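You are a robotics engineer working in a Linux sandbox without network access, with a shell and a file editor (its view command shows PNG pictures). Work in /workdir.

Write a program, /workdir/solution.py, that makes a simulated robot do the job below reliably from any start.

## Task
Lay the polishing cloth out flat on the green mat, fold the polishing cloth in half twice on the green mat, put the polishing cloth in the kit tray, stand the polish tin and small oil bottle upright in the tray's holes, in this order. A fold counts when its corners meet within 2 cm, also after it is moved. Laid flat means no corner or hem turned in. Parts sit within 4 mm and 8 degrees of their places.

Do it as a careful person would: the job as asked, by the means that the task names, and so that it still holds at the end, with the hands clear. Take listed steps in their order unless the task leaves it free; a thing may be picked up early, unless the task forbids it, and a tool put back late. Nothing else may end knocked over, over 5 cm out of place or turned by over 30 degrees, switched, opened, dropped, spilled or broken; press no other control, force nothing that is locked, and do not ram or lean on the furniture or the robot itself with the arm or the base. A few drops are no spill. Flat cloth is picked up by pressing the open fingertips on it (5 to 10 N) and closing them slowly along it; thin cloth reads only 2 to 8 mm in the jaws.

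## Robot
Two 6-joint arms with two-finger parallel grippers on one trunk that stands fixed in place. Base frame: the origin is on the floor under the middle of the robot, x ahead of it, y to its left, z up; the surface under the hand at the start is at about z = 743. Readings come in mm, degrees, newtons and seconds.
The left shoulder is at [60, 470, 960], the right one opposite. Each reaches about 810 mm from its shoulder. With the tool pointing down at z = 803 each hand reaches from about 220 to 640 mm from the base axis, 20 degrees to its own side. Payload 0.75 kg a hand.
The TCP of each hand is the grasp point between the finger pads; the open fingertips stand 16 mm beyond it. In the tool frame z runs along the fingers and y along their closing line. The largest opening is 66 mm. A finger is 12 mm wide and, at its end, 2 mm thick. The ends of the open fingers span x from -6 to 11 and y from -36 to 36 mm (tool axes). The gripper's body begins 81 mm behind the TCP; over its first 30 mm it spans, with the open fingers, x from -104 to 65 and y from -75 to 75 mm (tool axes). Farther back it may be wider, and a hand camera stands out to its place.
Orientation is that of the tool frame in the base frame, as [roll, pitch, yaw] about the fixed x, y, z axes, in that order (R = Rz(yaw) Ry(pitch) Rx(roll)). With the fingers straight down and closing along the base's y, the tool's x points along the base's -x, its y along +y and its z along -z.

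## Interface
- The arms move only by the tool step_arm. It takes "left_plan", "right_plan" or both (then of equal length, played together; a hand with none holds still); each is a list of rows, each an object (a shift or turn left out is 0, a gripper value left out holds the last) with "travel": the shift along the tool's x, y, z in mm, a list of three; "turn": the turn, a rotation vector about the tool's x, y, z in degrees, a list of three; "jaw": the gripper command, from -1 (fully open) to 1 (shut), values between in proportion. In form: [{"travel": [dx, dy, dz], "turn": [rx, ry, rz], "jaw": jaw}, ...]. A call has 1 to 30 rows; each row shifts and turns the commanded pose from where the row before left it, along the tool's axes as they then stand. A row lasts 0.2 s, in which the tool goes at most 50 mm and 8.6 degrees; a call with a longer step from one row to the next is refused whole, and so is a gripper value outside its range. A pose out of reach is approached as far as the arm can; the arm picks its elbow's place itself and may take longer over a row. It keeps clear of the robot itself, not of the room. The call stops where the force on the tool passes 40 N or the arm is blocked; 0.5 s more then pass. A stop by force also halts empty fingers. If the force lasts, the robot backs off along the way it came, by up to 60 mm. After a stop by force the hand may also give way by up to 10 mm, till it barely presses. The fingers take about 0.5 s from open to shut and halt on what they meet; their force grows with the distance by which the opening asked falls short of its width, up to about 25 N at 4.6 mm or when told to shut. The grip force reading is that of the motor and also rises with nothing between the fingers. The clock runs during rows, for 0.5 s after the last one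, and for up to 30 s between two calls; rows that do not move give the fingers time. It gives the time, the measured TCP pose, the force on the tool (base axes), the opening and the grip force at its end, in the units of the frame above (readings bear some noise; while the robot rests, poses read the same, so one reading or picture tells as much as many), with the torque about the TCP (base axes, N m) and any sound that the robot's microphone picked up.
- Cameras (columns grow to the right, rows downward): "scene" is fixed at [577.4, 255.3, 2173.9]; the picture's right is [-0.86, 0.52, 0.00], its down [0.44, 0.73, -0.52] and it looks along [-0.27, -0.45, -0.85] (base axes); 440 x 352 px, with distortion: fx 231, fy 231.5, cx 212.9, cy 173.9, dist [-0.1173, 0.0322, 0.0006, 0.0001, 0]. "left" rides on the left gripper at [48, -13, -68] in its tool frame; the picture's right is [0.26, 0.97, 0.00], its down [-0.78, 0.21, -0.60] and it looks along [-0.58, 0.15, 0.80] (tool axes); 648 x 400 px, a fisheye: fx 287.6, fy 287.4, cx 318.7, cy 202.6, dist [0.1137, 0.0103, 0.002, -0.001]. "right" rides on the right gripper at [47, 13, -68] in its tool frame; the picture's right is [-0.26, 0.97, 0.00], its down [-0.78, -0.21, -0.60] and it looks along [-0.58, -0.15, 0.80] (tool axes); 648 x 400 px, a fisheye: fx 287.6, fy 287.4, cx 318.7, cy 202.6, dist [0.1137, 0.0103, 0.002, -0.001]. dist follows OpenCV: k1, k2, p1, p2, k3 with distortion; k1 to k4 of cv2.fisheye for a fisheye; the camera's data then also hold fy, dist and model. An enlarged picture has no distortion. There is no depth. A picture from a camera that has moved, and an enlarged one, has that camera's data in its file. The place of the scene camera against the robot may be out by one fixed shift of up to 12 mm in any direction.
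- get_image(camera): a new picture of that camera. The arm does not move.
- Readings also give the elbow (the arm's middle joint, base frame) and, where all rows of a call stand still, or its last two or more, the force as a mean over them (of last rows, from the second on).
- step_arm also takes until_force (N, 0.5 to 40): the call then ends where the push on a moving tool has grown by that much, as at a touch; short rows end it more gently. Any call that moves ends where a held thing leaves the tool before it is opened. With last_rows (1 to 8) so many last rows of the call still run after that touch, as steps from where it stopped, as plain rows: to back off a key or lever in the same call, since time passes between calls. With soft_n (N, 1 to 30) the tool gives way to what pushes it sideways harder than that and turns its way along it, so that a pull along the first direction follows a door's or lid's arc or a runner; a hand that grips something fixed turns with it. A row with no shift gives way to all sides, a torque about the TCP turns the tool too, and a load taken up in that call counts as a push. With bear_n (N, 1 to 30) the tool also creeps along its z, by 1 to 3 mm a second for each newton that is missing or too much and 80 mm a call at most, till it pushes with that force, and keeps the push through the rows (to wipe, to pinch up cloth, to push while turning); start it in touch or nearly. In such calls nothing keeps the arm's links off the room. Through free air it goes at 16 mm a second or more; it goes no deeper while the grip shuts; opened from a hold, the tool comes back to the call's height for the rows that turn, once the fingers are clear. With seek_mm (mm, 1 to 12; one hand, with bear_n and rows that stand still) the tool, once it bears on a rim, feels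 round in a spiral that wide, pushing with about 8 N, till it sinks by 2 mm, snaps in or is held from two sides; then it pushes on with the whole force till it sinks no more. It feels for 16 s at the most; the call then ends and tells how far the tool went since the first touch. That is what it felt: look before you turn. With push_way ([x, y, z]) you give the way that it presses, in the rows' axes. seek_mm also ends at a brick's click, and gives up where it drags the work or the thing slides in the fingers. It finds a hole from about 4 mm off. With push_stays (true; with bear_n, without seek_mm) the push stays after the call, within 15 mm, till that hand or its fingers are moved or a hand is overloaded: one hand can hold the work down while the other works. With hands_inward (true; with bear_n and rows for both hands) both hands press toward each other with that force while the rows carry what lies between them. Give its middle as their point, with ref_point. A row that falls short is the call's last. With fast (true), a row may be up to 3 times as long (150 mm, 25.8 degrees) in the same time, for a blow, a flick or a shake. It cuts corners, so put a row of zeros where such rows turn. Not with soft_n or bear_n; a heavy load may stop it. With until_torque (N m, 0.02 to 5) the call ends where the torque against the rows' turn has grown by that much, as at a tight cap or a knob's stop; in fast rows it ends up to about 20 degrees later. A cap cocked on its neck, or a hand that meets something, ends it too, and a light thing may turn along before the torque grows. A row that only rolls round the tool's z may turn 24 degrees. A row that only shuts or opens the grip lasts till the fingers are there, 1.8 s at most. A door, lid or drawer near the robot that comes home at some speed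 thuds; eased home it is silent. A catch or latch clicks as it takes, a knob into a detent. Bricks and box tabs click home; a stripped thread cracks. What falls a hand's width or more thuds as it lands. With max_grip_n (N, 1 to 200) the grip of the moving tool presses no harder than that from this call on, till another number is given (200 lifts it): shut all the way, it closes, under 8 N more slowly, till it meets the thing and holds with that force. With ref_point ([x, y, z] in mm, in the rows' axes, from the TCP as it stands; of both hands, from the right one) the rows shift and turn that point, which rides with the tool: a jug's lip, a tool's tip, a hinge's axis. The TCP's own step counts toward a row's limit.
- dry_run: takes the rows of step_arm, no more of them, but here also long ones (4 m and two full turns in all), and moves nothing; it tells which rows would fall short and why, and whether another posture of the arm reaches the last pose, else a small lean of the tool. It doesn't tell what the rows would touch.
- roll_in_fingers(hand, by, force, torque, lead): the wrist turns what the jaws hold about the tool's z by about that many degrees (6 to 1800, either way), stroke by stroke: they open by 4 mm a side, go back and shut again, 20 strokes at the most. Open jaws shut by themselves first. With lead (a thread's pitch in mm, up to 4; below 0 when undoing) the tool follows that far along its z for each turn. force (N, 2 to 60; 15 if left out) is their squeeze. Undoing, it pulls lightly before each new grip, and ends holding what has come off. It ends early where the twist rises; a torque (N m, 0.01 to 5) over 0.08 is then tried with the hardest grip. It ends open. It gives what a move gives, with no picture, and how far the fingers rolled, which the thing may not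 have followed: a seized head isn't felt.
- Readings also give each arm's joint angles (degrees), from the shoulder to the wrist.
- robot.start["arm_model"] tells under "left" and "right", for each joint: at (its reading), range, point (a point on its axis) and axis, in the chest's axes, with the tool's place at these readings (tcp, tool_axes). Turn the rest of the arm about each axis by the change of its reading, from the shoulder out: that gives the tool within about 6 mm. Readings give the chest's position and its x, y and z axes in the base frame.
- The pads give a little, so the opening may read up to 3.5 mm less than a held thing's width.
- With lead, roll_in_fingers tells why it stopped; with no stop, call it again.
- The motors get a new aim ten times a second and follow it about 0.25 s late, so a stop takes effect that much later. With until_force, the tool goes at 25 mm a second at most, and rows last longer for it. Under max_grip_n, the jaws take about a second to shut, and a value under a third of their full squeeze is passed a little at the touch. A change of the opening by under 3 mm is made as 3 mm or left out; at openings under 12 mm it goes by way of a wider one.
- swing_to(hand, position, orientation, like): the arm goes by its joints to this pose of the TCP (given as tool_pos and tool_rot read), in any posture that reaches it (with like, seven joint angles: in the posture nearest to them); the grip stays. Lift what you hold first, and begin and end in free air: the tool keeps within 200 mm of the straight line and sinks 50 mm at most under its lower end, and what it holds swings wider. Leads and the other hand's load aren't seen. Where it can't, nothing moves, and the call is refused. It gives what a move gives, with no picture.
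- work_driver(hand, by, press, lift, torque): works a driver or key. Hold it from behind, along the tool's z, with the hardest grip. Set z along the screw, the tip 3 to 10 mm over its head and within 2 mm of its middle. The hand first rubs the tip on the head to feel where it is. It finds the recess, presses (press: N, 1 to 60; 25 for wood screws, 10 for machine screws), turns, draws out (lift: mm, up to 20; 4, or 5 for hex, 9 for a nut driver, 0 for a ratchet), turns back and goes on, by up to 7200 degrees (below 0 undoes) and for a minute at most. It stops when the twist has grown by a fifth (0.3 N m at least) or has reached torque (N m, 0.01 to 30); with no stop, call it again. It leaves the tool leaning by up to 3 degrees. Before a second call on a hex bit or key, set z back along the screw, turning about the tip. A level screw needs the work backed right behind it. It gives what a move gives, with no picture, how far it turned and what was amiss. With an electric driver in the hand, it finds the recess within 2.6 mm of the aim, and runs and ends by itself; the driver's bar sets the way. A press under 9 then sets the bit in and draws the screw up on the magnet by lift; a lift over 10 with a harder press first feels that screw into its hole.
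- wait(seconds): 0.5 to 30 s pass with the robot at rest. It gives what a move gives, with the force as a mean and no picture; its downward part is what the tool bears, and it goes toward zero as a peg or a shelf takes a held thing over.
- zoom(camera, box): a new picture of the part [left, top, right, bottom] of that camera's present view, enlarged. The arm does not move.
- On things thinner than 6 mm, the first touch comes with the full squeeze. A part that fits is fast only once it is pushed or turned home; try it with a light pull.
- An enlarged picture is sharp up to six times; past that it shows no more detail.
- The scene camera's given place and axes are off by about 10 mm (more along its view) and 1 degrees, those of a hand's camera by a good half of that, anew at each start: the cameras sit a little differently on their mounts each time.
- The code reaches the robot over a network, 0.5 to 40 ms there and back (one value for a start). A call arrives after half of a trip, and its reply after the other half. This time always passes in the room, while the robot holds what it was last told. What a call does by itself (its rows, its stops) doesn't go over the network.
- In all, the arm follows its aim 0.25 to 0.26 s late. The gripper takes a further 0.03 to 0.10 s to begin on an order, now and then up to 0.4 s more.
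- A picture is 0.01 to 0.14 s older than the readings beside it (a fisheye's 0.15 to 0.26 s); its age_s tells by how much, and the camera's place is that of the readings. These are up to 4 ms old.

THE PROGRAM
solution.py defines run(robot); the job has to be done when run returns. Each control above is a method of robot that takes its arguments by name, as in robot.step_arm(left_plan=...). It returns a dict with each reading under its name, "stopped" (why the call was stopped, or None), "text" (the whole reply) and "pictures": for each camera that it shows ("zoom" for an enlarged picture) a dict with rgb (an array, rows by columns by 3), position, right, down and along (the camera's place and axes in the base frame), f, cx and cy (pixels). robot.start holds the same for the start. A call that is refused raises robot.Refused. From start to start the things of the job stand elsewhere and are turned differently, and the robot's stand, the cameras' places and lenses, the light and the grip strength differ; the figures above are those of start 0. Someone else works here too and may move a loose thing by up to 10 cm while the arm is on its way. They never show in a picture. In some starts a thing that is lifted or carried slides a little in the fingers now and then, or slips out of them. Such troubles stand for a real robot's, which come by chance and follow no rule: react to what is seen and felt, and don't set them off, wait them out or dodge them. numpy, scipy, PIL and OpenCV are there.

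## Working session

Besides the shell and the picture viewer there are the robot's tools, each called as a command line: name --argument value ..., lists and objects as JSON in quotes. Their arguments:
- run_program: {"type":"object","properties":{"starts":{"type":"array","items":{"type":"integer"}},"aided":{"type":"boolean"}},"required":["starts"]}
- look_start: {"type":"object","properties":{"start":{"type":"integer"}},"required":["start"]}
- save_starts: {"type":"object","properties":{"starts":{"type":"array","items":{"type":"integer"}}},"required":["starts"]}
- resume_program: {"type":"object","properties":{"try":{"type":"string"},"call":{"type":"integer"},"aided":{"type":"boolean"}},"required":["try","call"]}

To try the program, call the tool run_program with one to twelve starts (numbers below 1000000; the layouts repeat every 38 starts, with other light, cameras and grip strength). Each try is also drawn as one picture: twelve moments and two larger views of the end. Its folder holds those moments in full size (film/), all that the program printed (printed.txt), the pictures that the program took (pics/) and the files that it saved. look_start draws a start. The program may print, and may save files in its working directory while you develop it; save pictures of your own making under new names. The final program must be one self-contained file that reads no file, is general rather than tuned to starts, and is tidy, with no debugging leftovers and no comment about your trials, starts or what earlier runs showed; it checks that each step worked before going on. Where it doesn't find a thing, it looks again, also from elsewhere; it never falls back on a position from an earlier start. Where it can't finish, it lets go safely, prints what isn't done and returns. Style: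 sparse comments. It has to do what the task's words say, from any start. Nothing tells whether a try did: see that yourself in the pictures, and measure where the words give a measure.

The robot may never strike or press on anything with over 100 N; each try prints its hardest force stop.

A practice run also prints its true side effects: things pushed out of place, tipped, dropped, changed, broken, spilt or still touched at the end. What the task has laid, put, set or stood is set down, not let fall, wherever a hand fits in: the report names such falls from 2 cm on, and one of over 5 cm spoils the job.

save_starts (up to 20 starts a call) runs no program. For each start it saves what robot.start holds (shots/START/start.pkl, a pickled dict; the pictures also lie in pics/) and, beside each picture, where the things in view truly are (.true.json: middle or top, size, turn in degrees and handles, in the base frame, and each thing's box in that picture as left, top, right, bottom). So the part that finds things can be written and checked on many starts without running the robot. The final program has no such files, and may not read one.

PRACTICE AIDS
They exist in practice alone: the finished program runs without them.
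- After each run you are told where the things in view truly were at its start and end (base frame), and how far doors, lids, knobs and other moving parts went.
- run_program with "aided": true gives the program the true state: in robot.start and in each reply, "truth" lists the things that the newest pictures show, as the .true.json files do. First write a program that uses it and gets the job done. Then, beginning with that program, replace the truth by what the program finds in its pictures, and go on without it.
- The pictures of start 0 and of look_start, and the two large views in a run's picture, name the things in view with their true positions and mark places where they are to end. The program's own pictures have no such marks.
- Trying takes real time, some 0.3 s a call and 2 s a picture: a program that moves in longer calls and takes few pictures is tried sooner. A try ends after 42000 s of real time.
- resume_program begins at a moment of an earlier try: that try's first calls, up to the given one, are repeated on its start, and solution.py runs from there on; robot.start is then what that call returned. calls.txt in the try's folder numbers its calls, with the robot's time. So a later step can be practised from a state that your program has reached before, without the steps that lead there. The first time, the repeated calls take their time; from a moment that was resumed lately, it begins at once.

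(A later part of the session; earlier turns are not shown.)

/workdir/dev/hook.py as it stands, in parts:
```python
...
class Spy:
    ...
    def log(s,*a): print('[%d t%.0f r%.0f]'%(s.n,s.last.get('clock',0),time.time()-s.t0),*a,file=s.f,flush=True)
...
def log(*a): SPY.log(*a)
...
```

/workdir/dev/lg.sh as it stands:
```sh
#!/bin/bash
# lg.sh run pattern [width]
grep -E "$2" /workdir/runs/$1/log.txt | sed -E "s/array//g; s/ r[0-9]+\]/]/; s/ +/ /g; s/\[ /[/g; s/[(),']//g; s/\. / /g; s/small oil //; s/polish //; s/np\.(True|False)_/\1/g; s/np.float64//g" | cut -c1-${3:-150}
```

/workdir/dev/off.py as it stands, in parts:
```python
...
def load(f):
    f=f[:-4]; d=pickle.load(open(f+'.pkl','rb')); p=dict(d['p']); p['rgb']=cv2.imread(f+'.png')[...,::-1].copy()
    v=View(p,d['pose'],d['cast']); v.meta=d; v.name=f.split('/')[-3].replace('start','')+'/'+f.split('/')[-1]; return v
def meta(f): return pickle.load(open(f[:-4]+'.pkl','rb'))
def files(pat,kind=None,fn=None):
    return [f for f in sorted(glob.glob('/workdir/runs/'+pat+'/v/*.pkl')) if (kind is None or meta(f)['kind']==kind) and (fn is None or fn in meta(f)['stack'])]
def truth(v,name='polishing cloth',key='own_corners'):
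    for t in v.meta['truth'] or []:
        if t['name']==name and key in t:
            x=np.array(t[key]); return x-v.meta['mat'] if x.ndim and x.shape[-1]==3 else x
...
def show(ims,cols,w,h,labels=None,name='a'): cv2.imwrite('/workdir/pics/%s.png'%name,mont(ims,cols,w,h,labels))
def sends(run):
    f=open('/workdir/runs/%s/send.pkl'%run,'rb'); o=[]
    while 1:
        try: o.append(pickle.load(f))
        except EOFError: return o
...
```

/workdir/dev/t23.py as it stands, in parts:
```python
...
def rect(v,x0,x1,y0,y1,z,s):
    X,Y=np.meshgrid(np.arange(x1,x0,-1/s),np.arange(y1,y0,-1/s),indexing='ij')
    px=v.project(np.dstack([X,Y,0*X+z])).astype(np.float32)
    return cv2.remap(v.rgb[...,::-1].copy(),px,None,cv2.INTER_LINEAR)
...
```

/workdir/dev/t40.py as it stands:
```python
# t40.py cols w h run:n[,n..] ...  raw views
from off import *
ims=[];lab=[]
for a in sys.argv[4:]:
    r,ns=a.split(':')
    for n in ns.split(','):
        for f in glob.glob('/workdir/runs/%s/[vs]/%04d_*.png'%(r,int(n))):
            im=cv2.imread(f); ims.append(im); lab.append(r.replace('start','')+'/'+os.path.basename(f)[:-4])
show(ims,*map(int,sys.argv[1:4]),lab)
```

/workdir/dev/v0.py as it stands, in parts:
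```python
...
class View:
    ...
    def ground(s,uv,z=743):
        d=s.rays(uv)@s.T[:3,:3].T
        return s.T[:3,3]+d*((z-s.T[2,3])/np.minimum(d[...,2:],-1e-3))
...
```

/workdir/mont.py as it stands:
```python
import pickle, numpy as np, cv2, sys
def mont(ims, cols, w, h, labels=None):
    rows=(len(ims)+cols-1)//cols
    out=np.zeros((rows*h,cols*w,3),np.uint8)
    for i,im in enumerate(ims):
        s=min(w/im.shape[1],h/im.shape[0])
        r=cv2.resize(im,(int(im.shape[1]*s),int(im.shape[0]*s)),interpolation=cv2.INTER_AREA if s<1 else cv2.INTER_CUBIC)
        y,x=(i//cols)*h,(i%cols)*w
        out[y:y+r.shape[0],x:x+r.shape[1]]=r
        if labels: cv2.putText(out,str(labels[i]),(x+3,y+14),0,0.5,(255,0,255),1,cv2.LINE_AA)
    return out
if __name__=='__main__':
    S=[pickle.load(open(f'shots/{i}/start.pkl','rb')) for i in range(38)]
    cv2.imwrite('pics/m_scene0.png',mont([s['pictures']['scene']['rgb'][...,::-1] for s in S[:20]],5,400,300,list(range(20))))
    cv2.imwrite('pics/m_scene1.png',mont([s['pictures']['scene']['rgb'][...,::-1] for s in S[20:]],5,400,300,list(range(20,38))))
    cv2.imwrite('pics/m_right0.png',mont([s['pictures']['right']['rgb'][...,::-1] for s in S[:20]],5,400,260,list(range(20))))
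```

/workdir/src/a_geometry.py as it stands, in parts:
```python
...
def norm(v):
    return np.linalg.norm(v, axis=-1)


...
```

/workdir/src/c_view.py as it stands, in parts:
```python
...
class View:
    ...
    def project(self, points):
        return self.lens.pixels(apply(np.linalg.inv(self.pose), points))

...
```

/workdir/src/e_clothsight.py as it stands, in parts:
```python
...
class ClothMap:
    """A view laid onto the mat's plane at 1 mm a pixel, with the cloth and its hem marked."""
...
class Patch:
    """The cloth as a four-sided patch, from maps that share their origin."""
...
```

View /workdir/pics/a.png

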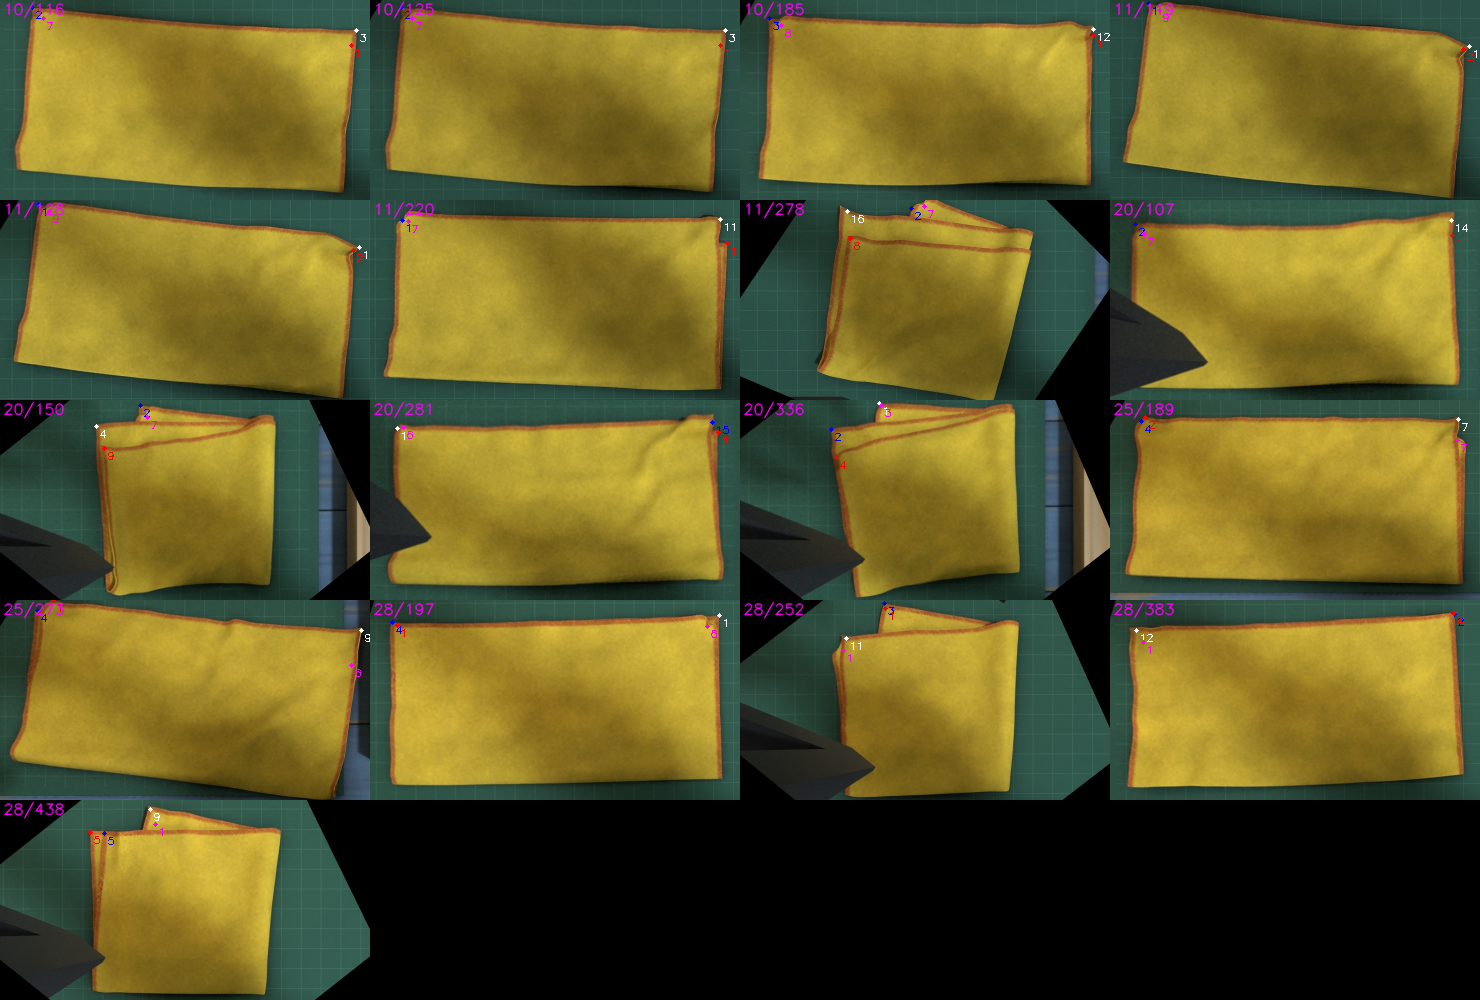

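```bash
cd /workdir/dev && ./lg.sh 038_start20 '^\[(7[2-9]|[89][0-9]|1[0-5][0-9]) ' 170 | head -70; ls ../runs/038_start20/v | grep png | awk -F_ '$1>=80 && $1<=150' | tr '\n' ' '
```

```text
[72 t110] patch u0.54 [321 322 325 321.] b [1 4 2 6.] r4 s6 a0.99 [100 100 100 97.] [[179 111 4] [177 -207 3] [-145 -218 6] [-141 90 1]] 0.97
[72 t110] CHECKPOINT flat
[75 t115] corner [-146.3 100.4] [-1.3 0.7]
[75 t115] find_edge left [-1.3 0.7]
[76 t115] corner [-141.4 -219.3] [-0.5 2.2]
[76 t115] find_edge right [-0.5 2.2]
[79 t119] jaws [l [-1  -0.1 -0.7] [1 -1 10.] 25.7 r [-0.2 0.6 -0.1] [-1 -2 11.] 25.7]
[80 t122] jaws [l [-0.7 0.6 -0.6] [0 -0 12.] 1.6 r [-0.6 1  -0.1] [1 -1 13.] 1.6]
[81 t123] jaws [l [-1  0.8 -0.5] [-0 1 5.] 1.6 r [-0.7 1.1 0 ] [2 2 6.] 1.6]
[82 t124] pinch True [1.6 1.6] [l [-145 86 1] -89 0 r [-140 -205 1] 90 0]
[85 t128] corner [10.6 111.9] [-14.5 9.3]
[86 t128] corner [9.3 -207.6] [-19.9 9.5]
[89 t133] corner [13.2 114.7] [2.6 2.7]
[90 t133] corner [2.9 -206.1] [-6.4 1.6]
[97 t141] fold True
[107 t151] patch u11.66 [166 321 163 329.] b [2 2 3 4.] r6 s7 a0.51 [100 100 100 2.] [[15 113 2] [4 -204 1] [19 -203 14] [5 104 7]] 0.5
[107 t151] CHECKPOINT strip
[110 t158] corner [-143.8 -211.6] [-3.5 1.7]
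[110 t158] find_edge left [-3.5 1.7]
[111 t158] corner [23.7 -203.1] [2.2 1 ]
[111 t158] find_edge right [2.2 1 ]
[114 t162] jaws [l [1.4 -2.7 2 ] [2 -9 11.] 25.7 r [-2.3 0.6 -0.7] [-5 -4 15.] 25.7]
[115 t169] STOP step_arm stopped in row 4 left hand: the held thing left the tool; 
[117 t171] jaws [l [1  -2.7 3.3] [2 -6 0.] 8.6 r [-0.1 -0.1 0.3] [-2 -2 1.] 8.2]
[118 t172] jaws [l [1.6 -0.9 1 ] [-3 11 7.] 1.6 r [1  0  2.4] [-4 -4 8.] 3.5]
[119 t173] jaws [l [2  -1.2 1.4] [-0 -0 2.] 1.6 r [1.4 0.3 2.9] [-3 -3 4.] 3.5]
[124 t177] lifts_stack True
[124 t177] pinch True [1.6 2.0] [l [-129 -209 3] -17 29 r [9 -202 1] 2 3]
[127 t182] corner None None
[128 t182] corner [32  -53.7] [16.6 -21.2]
[131 t186] corner None None
[132 t186] corner None None
[139 t195] fold True
[150 t208] patch u11.66 [163 184 187 165.] b [1 2 19 6.] r15 s38 a0.28 [3 100 100 5.] [[34 -60 2] [-9 -24 9] [13 -16 4] [22 -67 7]] 0.28
[150 t208] CHECKPOINT packet
[151 t210] jaws [l [-0.1 -0.5 -0.8] [4 -6 4.] 26.1]
[152 t211] jaws [r [-0.3 0.7 4.5] [3 4 1.] 26.1]
[159 t218] patch u11.71 [162 184 189 165.] b [1 2 19 6.] r16 s39 a0.29 [4 100 100 5.] [[34 -60 2] [-9 -24 9] [13 -16 4] [22 -67 7]] 0.28
0085_left.png 0086_right.png 0089_left.png 0090_right.png 0094_left.png 0095_right.png 0100_left.png 0101_right.png 0104_left.png 0105_right.png 0106_left.png 0107_right.png 0110_left.png 0111_right.png 0123_right.png 0127_left.png 0128_right.png 0131_left.png 0132_right.png 0136_left.png 0137_right.png 0143_left.png 0144_right.png 0147_left.png 0148_right.png 0149_left.png 0150_right.png 
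```

```bash
cd /workdir/dev && python3 t40.py 3 520 320 038_start20:85,86,89,90,94,95,127,128,131,132,136,137
```

```text
(no output)
```

View /workdir/pics/a.png

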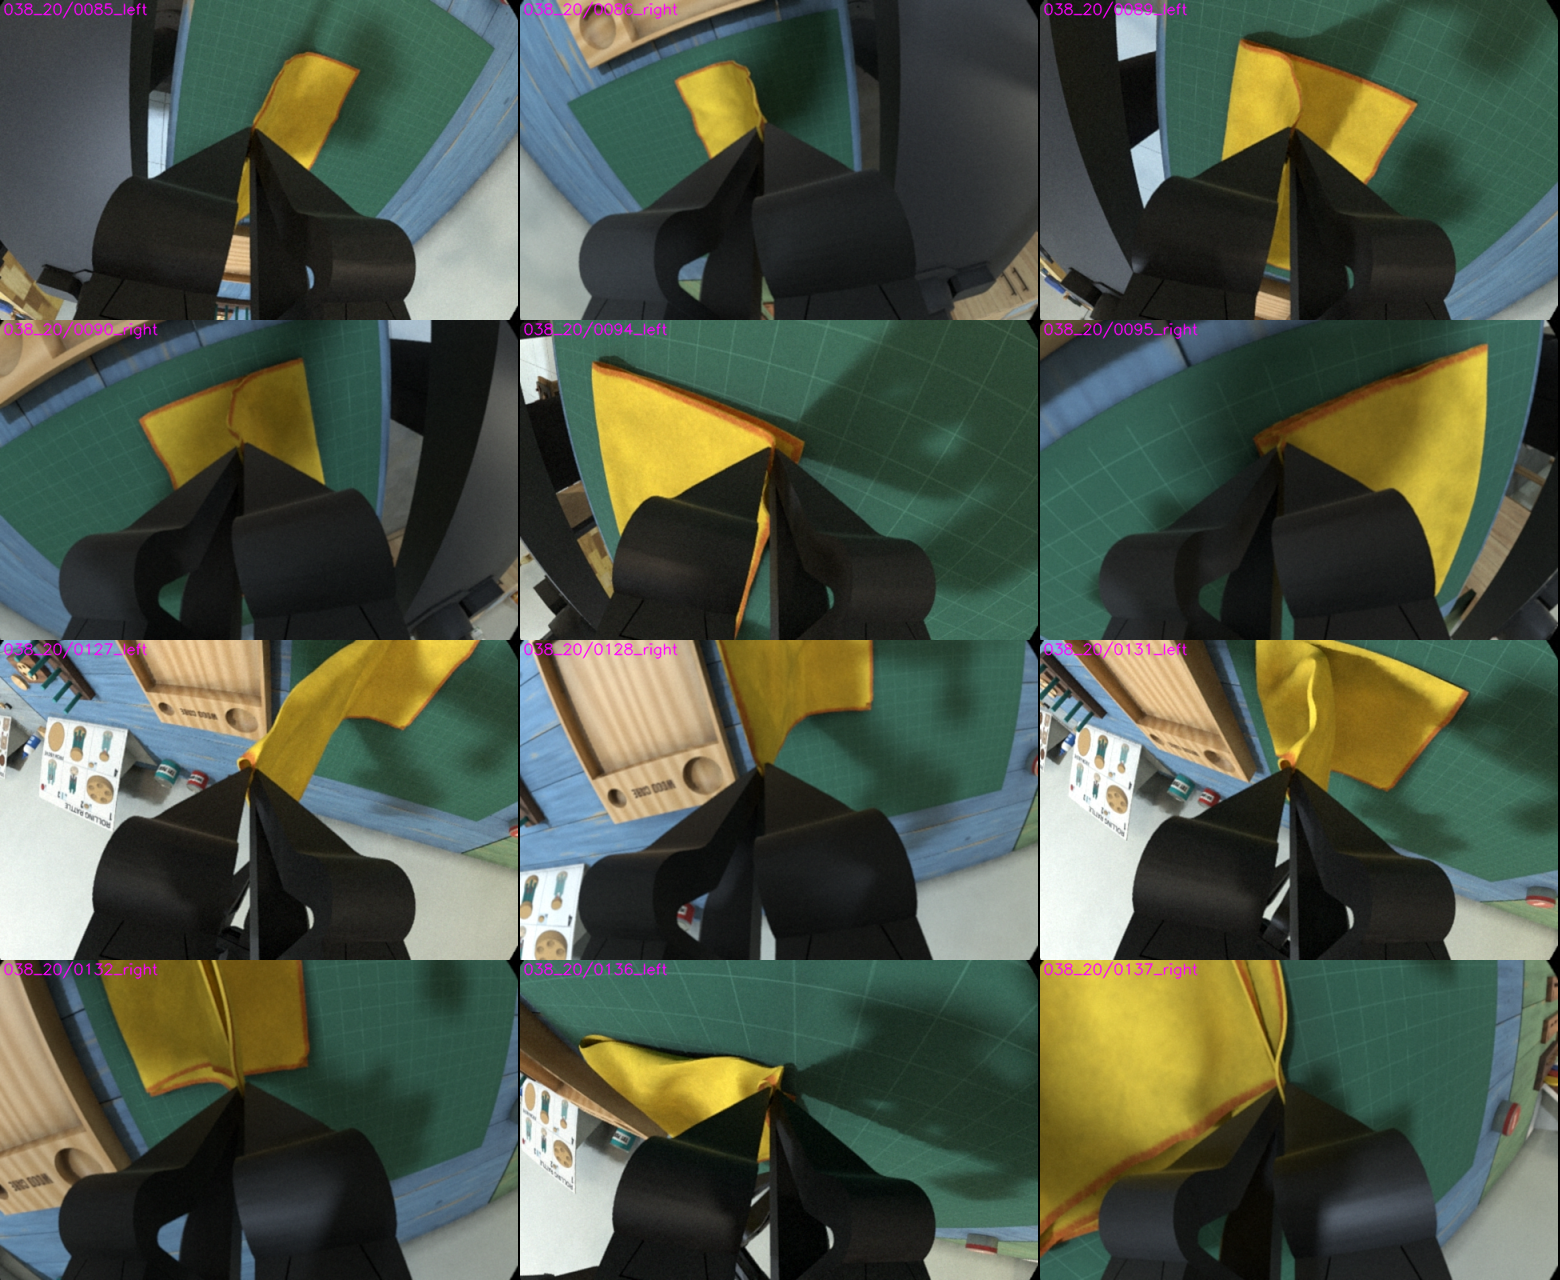

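```bash
cd /workdir/dev && cat t41.py t23.py | head -50; python3 - <<'E'
from off import *
m=meta('/workdir/runs/038_start20/v/0072_right.pkl')
for t in m['truth']:
    if 'cloth' in t['name']: print(t)
m=meta('/workdir/runs/038_start20/v/0150_right.pkl')
for t in m['truth']:
    if 'cloth' in t['name']: print(t)
E
grep -h "patch u0\|patch u1\.[0-9]* " ../runs/03[5-8]*/log.txt | sed -E 's/ +/ /g' | cut -c1-190
```

```text
# corners after lay-outs: crops sorted by the pinch's distance from the corner
from off import *
from t23 import rect
import re
rows=[]
for run in sorted(sum([glob.glob('/workdir/runs/'+p) for p in sys.argv[1].split(',')],[])):
    run=os.path.basename(run); S=sends(run); F=files(run,'zoom'); lay=None
    for l in open('/workdir/runs/%s/log.txt'%run):
        m=re.match(r'\[(\d+) .*\] lay_out \((np\.)?True',l)
        if m: lay=int(m[1])
        m=re.match(r'\[(\d+) .*\] patch u([\d.]+).* a(\d\.\d+)',l)
        if m and lay and float(m[3])>.9:
            n=int(m[1]); V=[load(f) for f in F if int(os.path.basename(f)[:4])<=n][-2:]; P=Patch([ClothMap(v) for v in V]); C=truth(V[1])
            for h,v in zip(HANDS,V):
                x=[x for x in S if x['h']==h and x['n']<=lay and 'carry' in x['by']][-1]['P'][:2,3]
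                i=np.argmin(norm(P.corners-x)); c=P.corners[i]; t=C[np.argmin(norm(C[:,:2]-c))]; e=t-at(c+6*unit(P.centre-c),1)
                rows.append((abs((c-x)[1]),norm(e),rect(v,c[0]-15,c[0]+55,c[1]-50-SIDE[h]*35,c[1]+50-SIDE[h]*35,2,1.6)[:,::SIDE[h]].copy()))
        if m: lay=None
rows.sort(key=lambda r:r[0]); show([r[2] for r in rows],9,160,112,['%d e%d'%r[:2] for r in rows])
from off import *
def rect(v,x0,x1,y0,y1,z,s):
    X,Y=np.meshgrid(np.arange(x1,x0,-1/s),np.arange(y1,y0,-1/s),indexing='ij')
    px=v.project(np.dstack([X,Y,0*X+z])).astype(np.float32)
    return cv2.remap(v.rgb[...,::-1].copy(),px,None,cv2.INTER_LINEAR)
if __name__=='__main__':
  ims=[];lab=[]
  for s in (0,18,3,20):
    F=[f for f in files('024_start%d'%s,'zoom') if 'right' in f]
    for f in F:
        v=load(f); S=2; im=rect(v,25,125,-510,-260,27,S)
        P=lambda x,y:(int((-260-y)*S*16),int((125-x)*S*16))
        for x,y in((115,-269),(115,-501),(31,-275),(31,-495)): cv2.circle(im,P(x,y),40,(0,0,255),1,cv2.LINE_AA,4)
        for x,y,r in((73,-385+73,29.5),(73,-385-79,18)):
            for a in range(0,360,30): cv2.circle(im,P(*(np.array([x,y])+r*heading(a))),12,(255,0,0),-1,cv2.LINE_AA,4)
        ims.append(im); lab.append(v.name)
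  show(ims,3,500,200,lab)
{'name': 'polishing cloth', 'centre': [460.0, 25.0, 744.0], 'corners': [[620.0, -126.0, 746.0], [622.0, 192.0, 747.0], [306.0, 180.0, 749.0], [298.0, -137.0, 749.0]], 'top_z': 753.0, 'own_corners': [[622.0, 192.0, 747.0], [620.0, -126.0, 746.0], [298.0, -137.0, 749.0], [302.0, 171.0, 744.0]], 'lies_open': 0.97}
{'name': 'polishing cloth', 'centre': [381.0, -32.0, 748.0], 'corners': [[461.0, -112.0, 754.0], [456.0, 65.0, 747.0], [291.0, 46.0, 759.0], [297.0, -108.0, 749.0]], 'top_z': 764.0, 'own_corners': [[477.0, 21.0, 745.0], [434.0, 57.0, 752.0], [456.0, 65.0, 747.0], [465.0, 14.0, 750.0]], 'lies_open': 0.28}
[58 t88 r178] patch u0.96 [319. 317. 327. 323.] b [11. 2. 2. 6.] r7 s6 a0.98 [ 99. 100. 100. 97.] [[216, 182, 3], [206, -137, 2], [-109, -144, 2], [-104, 169, 1]] 0.97
[183 t311 r798] patch u0.74 [324. 325. 326. 323.] b [8. 1. 2. 1.] r6 s8 a1.00 [ 99. 100. 100. 100.] [[210, -134, 8], [213, 188, 5], [-112, 192, 5], [-101, -115, 11]] 0.97
[312 t535 r1361] patch u1.43 [323. 327. 306. 311.] b [ 6. 2. 10. 3.] r9 s10 a0.95 [100. 100. 89. 97.] [[-131, 171, 2], [-127, -137, 7], [190, -151, 1], [167, 161, 10]] 0.94
[334 t574 r1433] patch u0.92 [326. 325. 324. 325.] b [3. 5. 4. 5.] r5 s6 a1.00 [100. 89. 99. 100.] [[208, 186, 1], [204, -129, 1], [-116, -136, 2], [-111, 180, 1]] 1.0
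[63 t97 r225] patch u0.73 [323. 319. 323. 327.] b [8. 3. 1. 8.] r6 s8 a0.99 [100. 100. 99. 96.] [[211, 128, 2], [200, -190, 2], [-123, -189, 1], [-96, 118, 1]] 0.98
[187 t324 r850] patch u1.38 [324. 327. 316. 322.] b [7. 4. 3. 1.] r14 s7 a0.98 [ 91. 100. 100. 94.] [[210, -210, 1], [212, 114, 3], [-108, 118, 5], [-103, -188, 13]] 0.97
[223 t385 r993] patch u1.07 [319. 326. 325. 326.] b [ 6. 11. 3. 6.] r8 s8 a0.99 [ 99. 96. 100. 87.] [[-112, -195, 12], [-140, 124, 3], [178, 145, 15], [184, -165, 1]] 0.97
[333 t566 r1458] patch u1.83 [316. 328. 326. 316.] b [ 1. 20. 3. 2.] r14 s15 a0.97 [100. 99. 100. 100.] [[217, 115, 1], [-107, 136, 8], [-121, -186, 1], [169, -189, 19]] 0.96
[368 t624 r1599] patch u1.40 [328. 324. 323. 326.] b [ 3. 15. 2. 5.] r11 s13 a1.00 [ 99. 100. 100. 100.] [[203, 148, 1], [-117, 133, 4], [-111, -186, 1], [193, -160, 17]] 0.98
[455 t790 r2017] patch u1.46 [318. 326. 319. 324.] b [11. 2. 6. 4.] r15 s5 a0.98 [ 88. 90. 100. 90.] [[-112, 114, 3], [197, 113, 1], [199, -208, 3], [-101, -191, 1]] 0.97
[162 t270 r664] patch u1.28 [323. 322. 321. 326.] b [8. 2. 5. 4.] r8 s7 a0.98 [100. 100. 100. 85.] [[-173, 145, 1], [146, 146, 1], [154, -175, 1], [-162, -164, 1]] 0.97
[185 t312 r782] patch u0.68 [326. 330. 324. 325.] b [4. 7. 4. 7.] r6 s8 a1.01 [100. 99. 100. 100.] [[160, 138, 11], [-155, 129, 17], [-159, -184, 5], [158, -176, 11]] 0.98
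[62 t103 r219] patch u0.68 [327. 321. 322. 326.] b [3. 3. 1. 7.] r7 s6 a0.99 [100. 100. 100. 100.] [[153, 130, 3], [170, -186, 3], [-151, -220, 4], [-164, 95, 1]] 0.98
[210 t365 r896] patch u1.69 [325. 329. 323. 323.] b [1. 5. 2. 1.] r11 s6 a1.00 [ 98. 80. 100. 100.] [[-187, -215, 7], [133, -228, 1], [145, 97, 1], [-169, 104, 18]] 0.99
[236 t411 r1008] patch u1.87 [326. 327. 323. 324.] b [2. 4. 2. 4.] r5 s6 a1.00 [ 97. 78. 100. 100.] [[-156, -231, 5], [164, -219, 2], [153, 105, 1], [-168, 82, 1]] 0.99
[259 t459 r1121] patch u1.89 [325. 328. 325. 323.] b [3. 5. 3. 5.] r7 s7 a1.00 [100. 77. 100. 100.] [[-148, -214, 7], [169, -210, 2], [168, 114, 1], [-155, 100, 1]] 1.0
[180 t337 r847] patch u1.16 [325. 324. 327. 323.] b [ 1. 0. 3. 13.] r9 s7 a1.00 [100. 94. 99. 96.] [[-153, -138, 1], [-148, 172, 1], [168, 193, 1], [168, -128, 10]] 0.99
[105 t163 r397] patch u0.99 [320. 324. 327. 327.] b [ 5. 3. 1. 10.] r8 s6 a0.99 [100. 100. 100. 88.] [[99, 121, 2], [109, -201, 3], [-205, -218, 3], [-213, 92, 2]] 0.98
[222 t373 r929] patch u0.88 [324. 320. 326. 320.] b [ 1. 10. 5. 2.] r7 s8 a0.98 [ 97. 96. 100. 100.] [[-196, -230, 8], [-207, 89, 10], [112, 108, 6], [115, -200, 1]] 0.97
[355 t602 r1494] patch u1.23 [315. 327. 331. 322.] b [ 4. 14. 5. 12.] r10 s11 a0.99 [ 99. 100. 100. 93.] [[122, 101, 1], [-189, 103, 10], [-210, -209, 5], [94, -213, 13]] 0.96
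[382 t655 r1606] patch u1.59 [311. 323. 330. 313.] b [ 3. 13. 6. 11.] r16 s10 a0.96 [100. 100. 100. 81.] [[114, 81, 1], [-197, 79, 10], [-219, -223, 7], [88, -228, 11]] 0.94
[409 t698 r1687] patch u0.92 [325. 324. 326. 327.] b [10. 3. 7. 1.] r7 s7 a1.00 [100. 99. 100. 99.] [[-203, 108, 2], [114, 101, 1], [121, -218, 7], [-192, -206, 1]] 0.98
[96 t156 r344] patch u0.80 [323. 324. 322. 322.] b [5. 4. 2. 9.] r8 s9 a0.98 [100. 100. 100. 100.] [[151, 209, 1], [152, -114, 1], [-166, -119, 3], [-167, 191, 1]] 0.97
[232 t416 r1080] patch u0.74 [324. 324. 324. 326.] b [7. 7. 8. 7.] r7 s8 a0.99 [100. 100. 98. 99.] [[-186, 161, 9], [131, 172, 14], [145, -138, 3], [-173, -151, 7]] 0.98
[388 t688 r1723] patch u1.09 [328. 328. 324. 322.] b [11. 12. 5. 5.] r9 s10 a0.99 [ 99. 98. 100. 95.] [[142, 196, 2], [135, -116, 9], [-165, -127, 3], [-174, 187, 6]] 0.97
[76 t118 r268] patch u1.32 [323. 319. 321. 324.] b [14. 5. 2. 9.] r13 s7 a0.97 [ 98. 100. 100. 91.] [[181, 198, 3], [191, -121, 1], [-113, -146, 1], [-126, 162, 1]] 0.96
[102 t165 r375] patch u0.74 [325. 329. 321. 322.] b [8. 8. 8. 0.] r6 s6 a0.99 [100. 99. 100. 100.] [[-116, 185, 5], [-113, -124, 7], [192, -146, 11], [195, 166, 8]] 0.98
[241 t414 r1040] patch u0.89 [325. 326. 325. 324.] b [10. 3. 10. 5.] r7 s10 a1.00 [100. 100. 99. 100.] [[195, -147, 4], [199, 166, 9], [-105, 190, 10], [-113, -118, 6]] 0.98
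[395 t684 r1680] patch u1.02 [323. 326. 327. 325.] b [ 9. 8. 11. 0.] r8 s11 a1.00 [ 99. 100. 100. 98.] [[-109, 181, 1], [-107, -136, 6], [198, -147, 12], [201, 158, 6]] 0.98
[265 t283 r494] patch u0.80 [316. 328. 322. 320.] b [8. 4. 2. 8.] r8 s10 a0.98 [100. 100. 100. 99.] [[123, 134, 3], [139, -185, 3], [-183, -204, 4], [-194, 96, 1]] 0.97
[61 t90 r188] patch u0.58 [322. 318. 327. 324.] b [1. 2. 2. 5.] r4 s7 a0.98 [100. 100. 100. 99.] [[218, 202, 3], [206, -117, 2], [-115, -122, 1], [-102, 193, 1]] 0.98
[150 t211 r508] patch u0.63 [321. 324. 327. 322.] b [4. 2. 2. 2.] r6 s6 a0.99 [ 99. 100. 100. 100.] [[213, 197, 3], [196, -128, 2], [-117, -123, 4], [-114, 198, 1]] 0.98
[77 t112 r255] patch u0.86 [325. 321. 323. 321.] b [7. 3. 1. 9.] r7 s8 a0.98 [100. 100. 100. 99.] [[223, 131, 2], [197, -188, 2], [-124, -172, 1], [-97, 130, 8]] 0.97
[165 t248 r667] patch u0.37 [328. 325. 325. 326.] b [1. 1. 1. 1.] r3 s5 a1.01 [ 98. 100. 100. 100.] [[217, 156, 4], [213, -171, 3], [-113, -174, 2], [-111, 151, 1]] 0.99
[72 t110 r236] patch u0.54 [321. 322. 325. 321.] b [1. 4. 2. 6.] r4 s6 a0.99 [100. 100. 100. 97.] [[179, 111, 4], [177, -207, 3], [-145, -218, 6], [-141, 90, 1]] 0.97
[246 t358 r935] patch u0.71 [324. 322. 324. 321.] b [2. 1. 1. 8.] r6 s6 a0.99 [100. 100. 100. 98.] [[-144, -228, 1], [177, -203, 8], [160, 118, 8], [-147, 81, 6]] 0.97
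[154 t228 r518] patch u0.74 [323. 329. 324. 326.] b [2. 8. 1. 8.] r6 s6 a1.00 [ 99. 98. 100. 98.] [[109, 106, 5], [-205, 99, 13], [-219, -212, 6], [98, -212, 7]] 0.98
[306 t434 r1204] patch u0.83 [323. 327. 327. 323.] b [2. 9. 1. 9.] r7 s6 a1.00 [ 98. 99. 100. 99.] [[127, 82, 3], [-191, 93, 8], [-218, -218, 1], [91, -236, 8]] 0.99
[109 t162 r333] patch u1.38 [328. 324. 322. 325.] b [15. 4. 2. 12.] r11 s5 a1.00 [ 96. 100. 97. 94.] [[-149, 198, 5], [171, 204, 1], [187, -117, 1], [-131, -113, 1]] 0.98
[162 t249 r557] patch u0.66 [326. 326. 326. 326.] b [7. 2. 3. 2.] r5 s6 a1.01 [ 99. 100. 100. 99.] [[-141, 201, 7], [182, 195, 1], [183, -127, 1], [-134, -114, 1]] 0.99
[348 t514 r1405] patch u0.71 [326. 324. 321. 323.] b [0. 3. 8. 2.] r5 s7 a0.99 [100. 99. 99. 100.] [[178, -115, 3], [-146, -114, 7], [-148, 205, 6], [162, 199, 2]] 1.0
```

```bash
cd /workdir/dev && cat > t44.py <<'E'
# corners of accepted flats, sorted by the true corner's distance from the fitted one
from off import *
from t23 import rect
import re
rows=[]
for run in sorted(sum([glob.glob('/workdir/runs/'+p) for p in sys.argv[1].split(',')],[])):
    run=os.path.basename(run); F=files(run,'zoom')
    for l in open('/workdir/runs/%s/log.txt'%run):
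        m=re.match(r'\[(\d+) .*\] patch u([\d.]+).* a(\d\.\d+)',l)
        if m and float(m[2])<float(sys.argv[2]):
            n=int(m[1]); V=[load(f) for f in F if int(os.path.basename(f)[:4])<=n][-2:]; P=Patch([ClothMap(v) for v in V]); C=truth(V[1])
            for i,c in enumerate(P.corners):
                t=C[np.argmin(norm(C[:,:2]-c))]; s=np.sign(P.centre-c); m=c+s*16; v=V[int(c[1]<P.centre[1])]; S=2.6
                im=rect(v,m[0]-26,m[0]+26,m[1]-26,m[1]+26,2,S)
                g=v.ground(v.project(t),2); cv2.circle(im,(int((m[1]+26-g[1])*S),int((m[0]+26-g[0])*S)),2,(255,0,0),-1)
                rows.append((norm(t[:2]-c),t[2],P.blunt[i],im))
rows.sort(key=lambda r:-r[0]); print(len(rows),[int(r[0]) for r in rows]); rows=rows[:int(sys.argv[3])]; show([r[3] for r in rows],10,136,136,['%d z%d b%d'%r[:3] for r in rows])
E
python3 t44.py '038*' 1.5 30
```

```text
44 [14, 14, 14, 13, 12, 12, 12, 11, 11, 10, 9, 7, 6, 6, 5, 5, 5, 4, 4, 4, 3, 3, 3, 3, 3, 3, 3, 3, 3, 3, 3, 2, 2, 2, 2, 2, 2, 1, 1, 1, 1, 1, 0, 0]
```

View /workdir/pics/a.png

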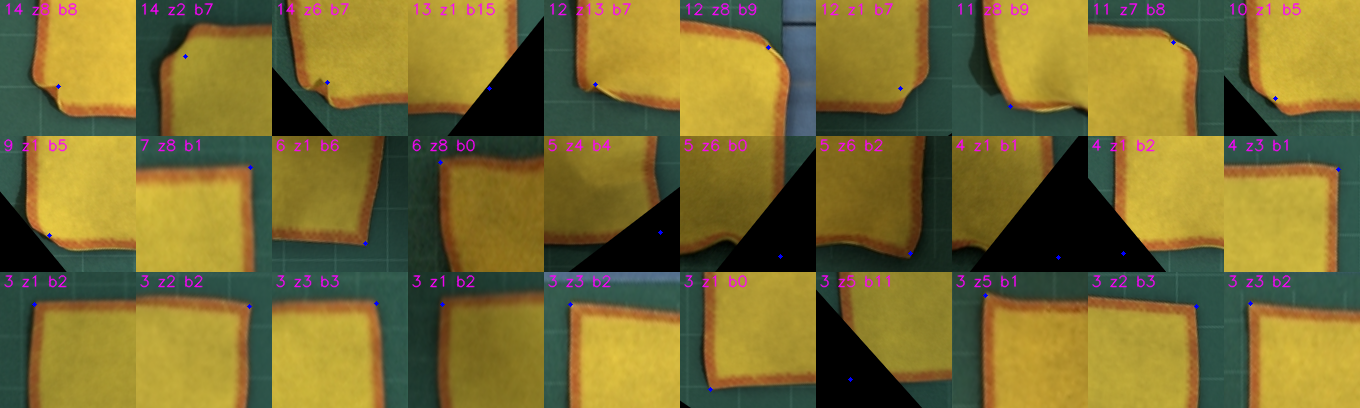

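```bash
cd /workdir/dev && python3 - <<'E'
from off import *
import re
for run in ('038_start7','038_start25','038_start20'):
    S=sends(run)
    for l in open('/workdir/runs/%s/log.txt'%run):
        m=re.match(r'\[(\d+) .*\] lay_out (.*)',l)
        if m:
            n=int(m[1]); R=[x for x in S if n-16<x['n']<=n and 'lay_out' in x['by'] and 'carry' in x['by']]
            L=[x for x in R if x['h']=='left']; Rr=[x for x in R if x['h']=='right']
            print(run[9:],n,m[2][:16],' | '.join('%d/%d F%d g%.1f,%.1f%s'%(norm((a['T']-b['T'])[:3,3]),norm((a['P']-b['P'])[:3,3]),(b['F'][1]-a['F'][1])/2,a['gap'],b['gap'],'S'*a['stop']) for a,b in list(zip(L,Rr))[-5:]))
E
python3 t43.py '038_start7' '' 240 250 0.6 4
```

```text
7 65 (False, 296, 308 264/267 F-3 g1.9,1.9 | 286/288 F-6 g1.9,1.9 | 308/305 F-6 g1.9,0.4
7 128 (True, 316, 384, 331/328 F-6 g1.5,1.5 | 353/347 F-4 g1.5,1.5 | 375/365 F-6 g1.5,1.5 | 397/382 F-3 g1.5,1.5 | 384/383 F0 g1.5,1.5
7 155 (False, 212, 200 200/200 F-7 g0.0,1.1
7 199 (True, 340, 320, 265/262 F-5 g1.1,1.5 | 287/285 F-6 g1.1,1.5 | 309/307 F-4 g1.1,1.5 | 331/318 F-3 g1.1,1.5 | 320/318 F1 g1.1,1.5
7 245 (True, 132, 247, 195/200 F-6 g1.5,2.3 | 217/223 F-6 g1.5,2.3 | 239/237 F-5 g1.5,2.3 | 261/245 F-2 g1.5,2.3 | 247/243 F3 g1.5,2.3
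25 56 (True, 144, 170, 119/122 F-10 g1.9,0.7 | 141/148 F-5 g1.9,0.7 | 163/164 F-8 g1.9,0.7 | 185/168 F3 g1.9,0.7 | 170/165 F6 g1.9,0.7
25 98 (True, 220, 219, 205/206 F-10 g1.9,1.9 | 227/217 F-7 g1.9,1.9 | 219/218 F3 g1.9,1.9
25 141 (True, 296, 295, 271/270 F-7 g1.9,1.9 | 293/286 F-6 g1.9,1.9 | 315/293 F-4 g1.9,1.5 | 295/289 F1 g1.9,1.5
25 293 (True, 288, 296, 271/271 F-6 g1.9,1.9 | 293/291 F-6 g1.9,1.9 | 315/294 F-6 g1.9,1.9 | 296/294 F4 g1.9,1.9
25 332 (False, 284, 278 278/277 F0 g0.0,2.2S
25 400 (True, 188, 319, 272/273 F-7 g1.9,2.2 | 294/299 F-6 g1.9,2.2 | 316/311 F-5 g1.9,2.2 | 338/317 F-4 g1.9,2.2 | 319/313 F0 g1.9,2.2
25 441 (True, 264, 265, 252/252 F-6 g1.9,1.9 | 274/263 F1 g1.9,1.9 | 265/260 F4 g1.9,1.9
25 471 (True, 252, 261, 240/242 F-9 g1.9,1.9 | 262/257 F-7 g1.9,1.9 | 284/259 F-1 g1.9,1.9 | 261/258 F2 g1.9,1.9
20 63 (True, 280, 287, 254/255 F-7 g1.6,1.2 | 276/277 F-8 g1.6,1.2 | 298/285 F-5 g1.6,1.2 | 287/283 F5 g1.6,1.2
20 202 (True, 164, 385, 337/336 F-6 g1.6,1.6 | 358/354 F-5 g1.6,1.6 | 381/372 F-4 g1.6,1.6 | 402/383 F-3 g1.6,1.6 | 385/376 F-1 g1.6,1.2
20 237 (True, 296, 302, 267/265 F-8 g2.0,2.0 | 289/286 F-2 g2.0,2.0 | 311/300 F2 g2.0,2.0 | 302/297 F5 g2.0,2.0
6
```

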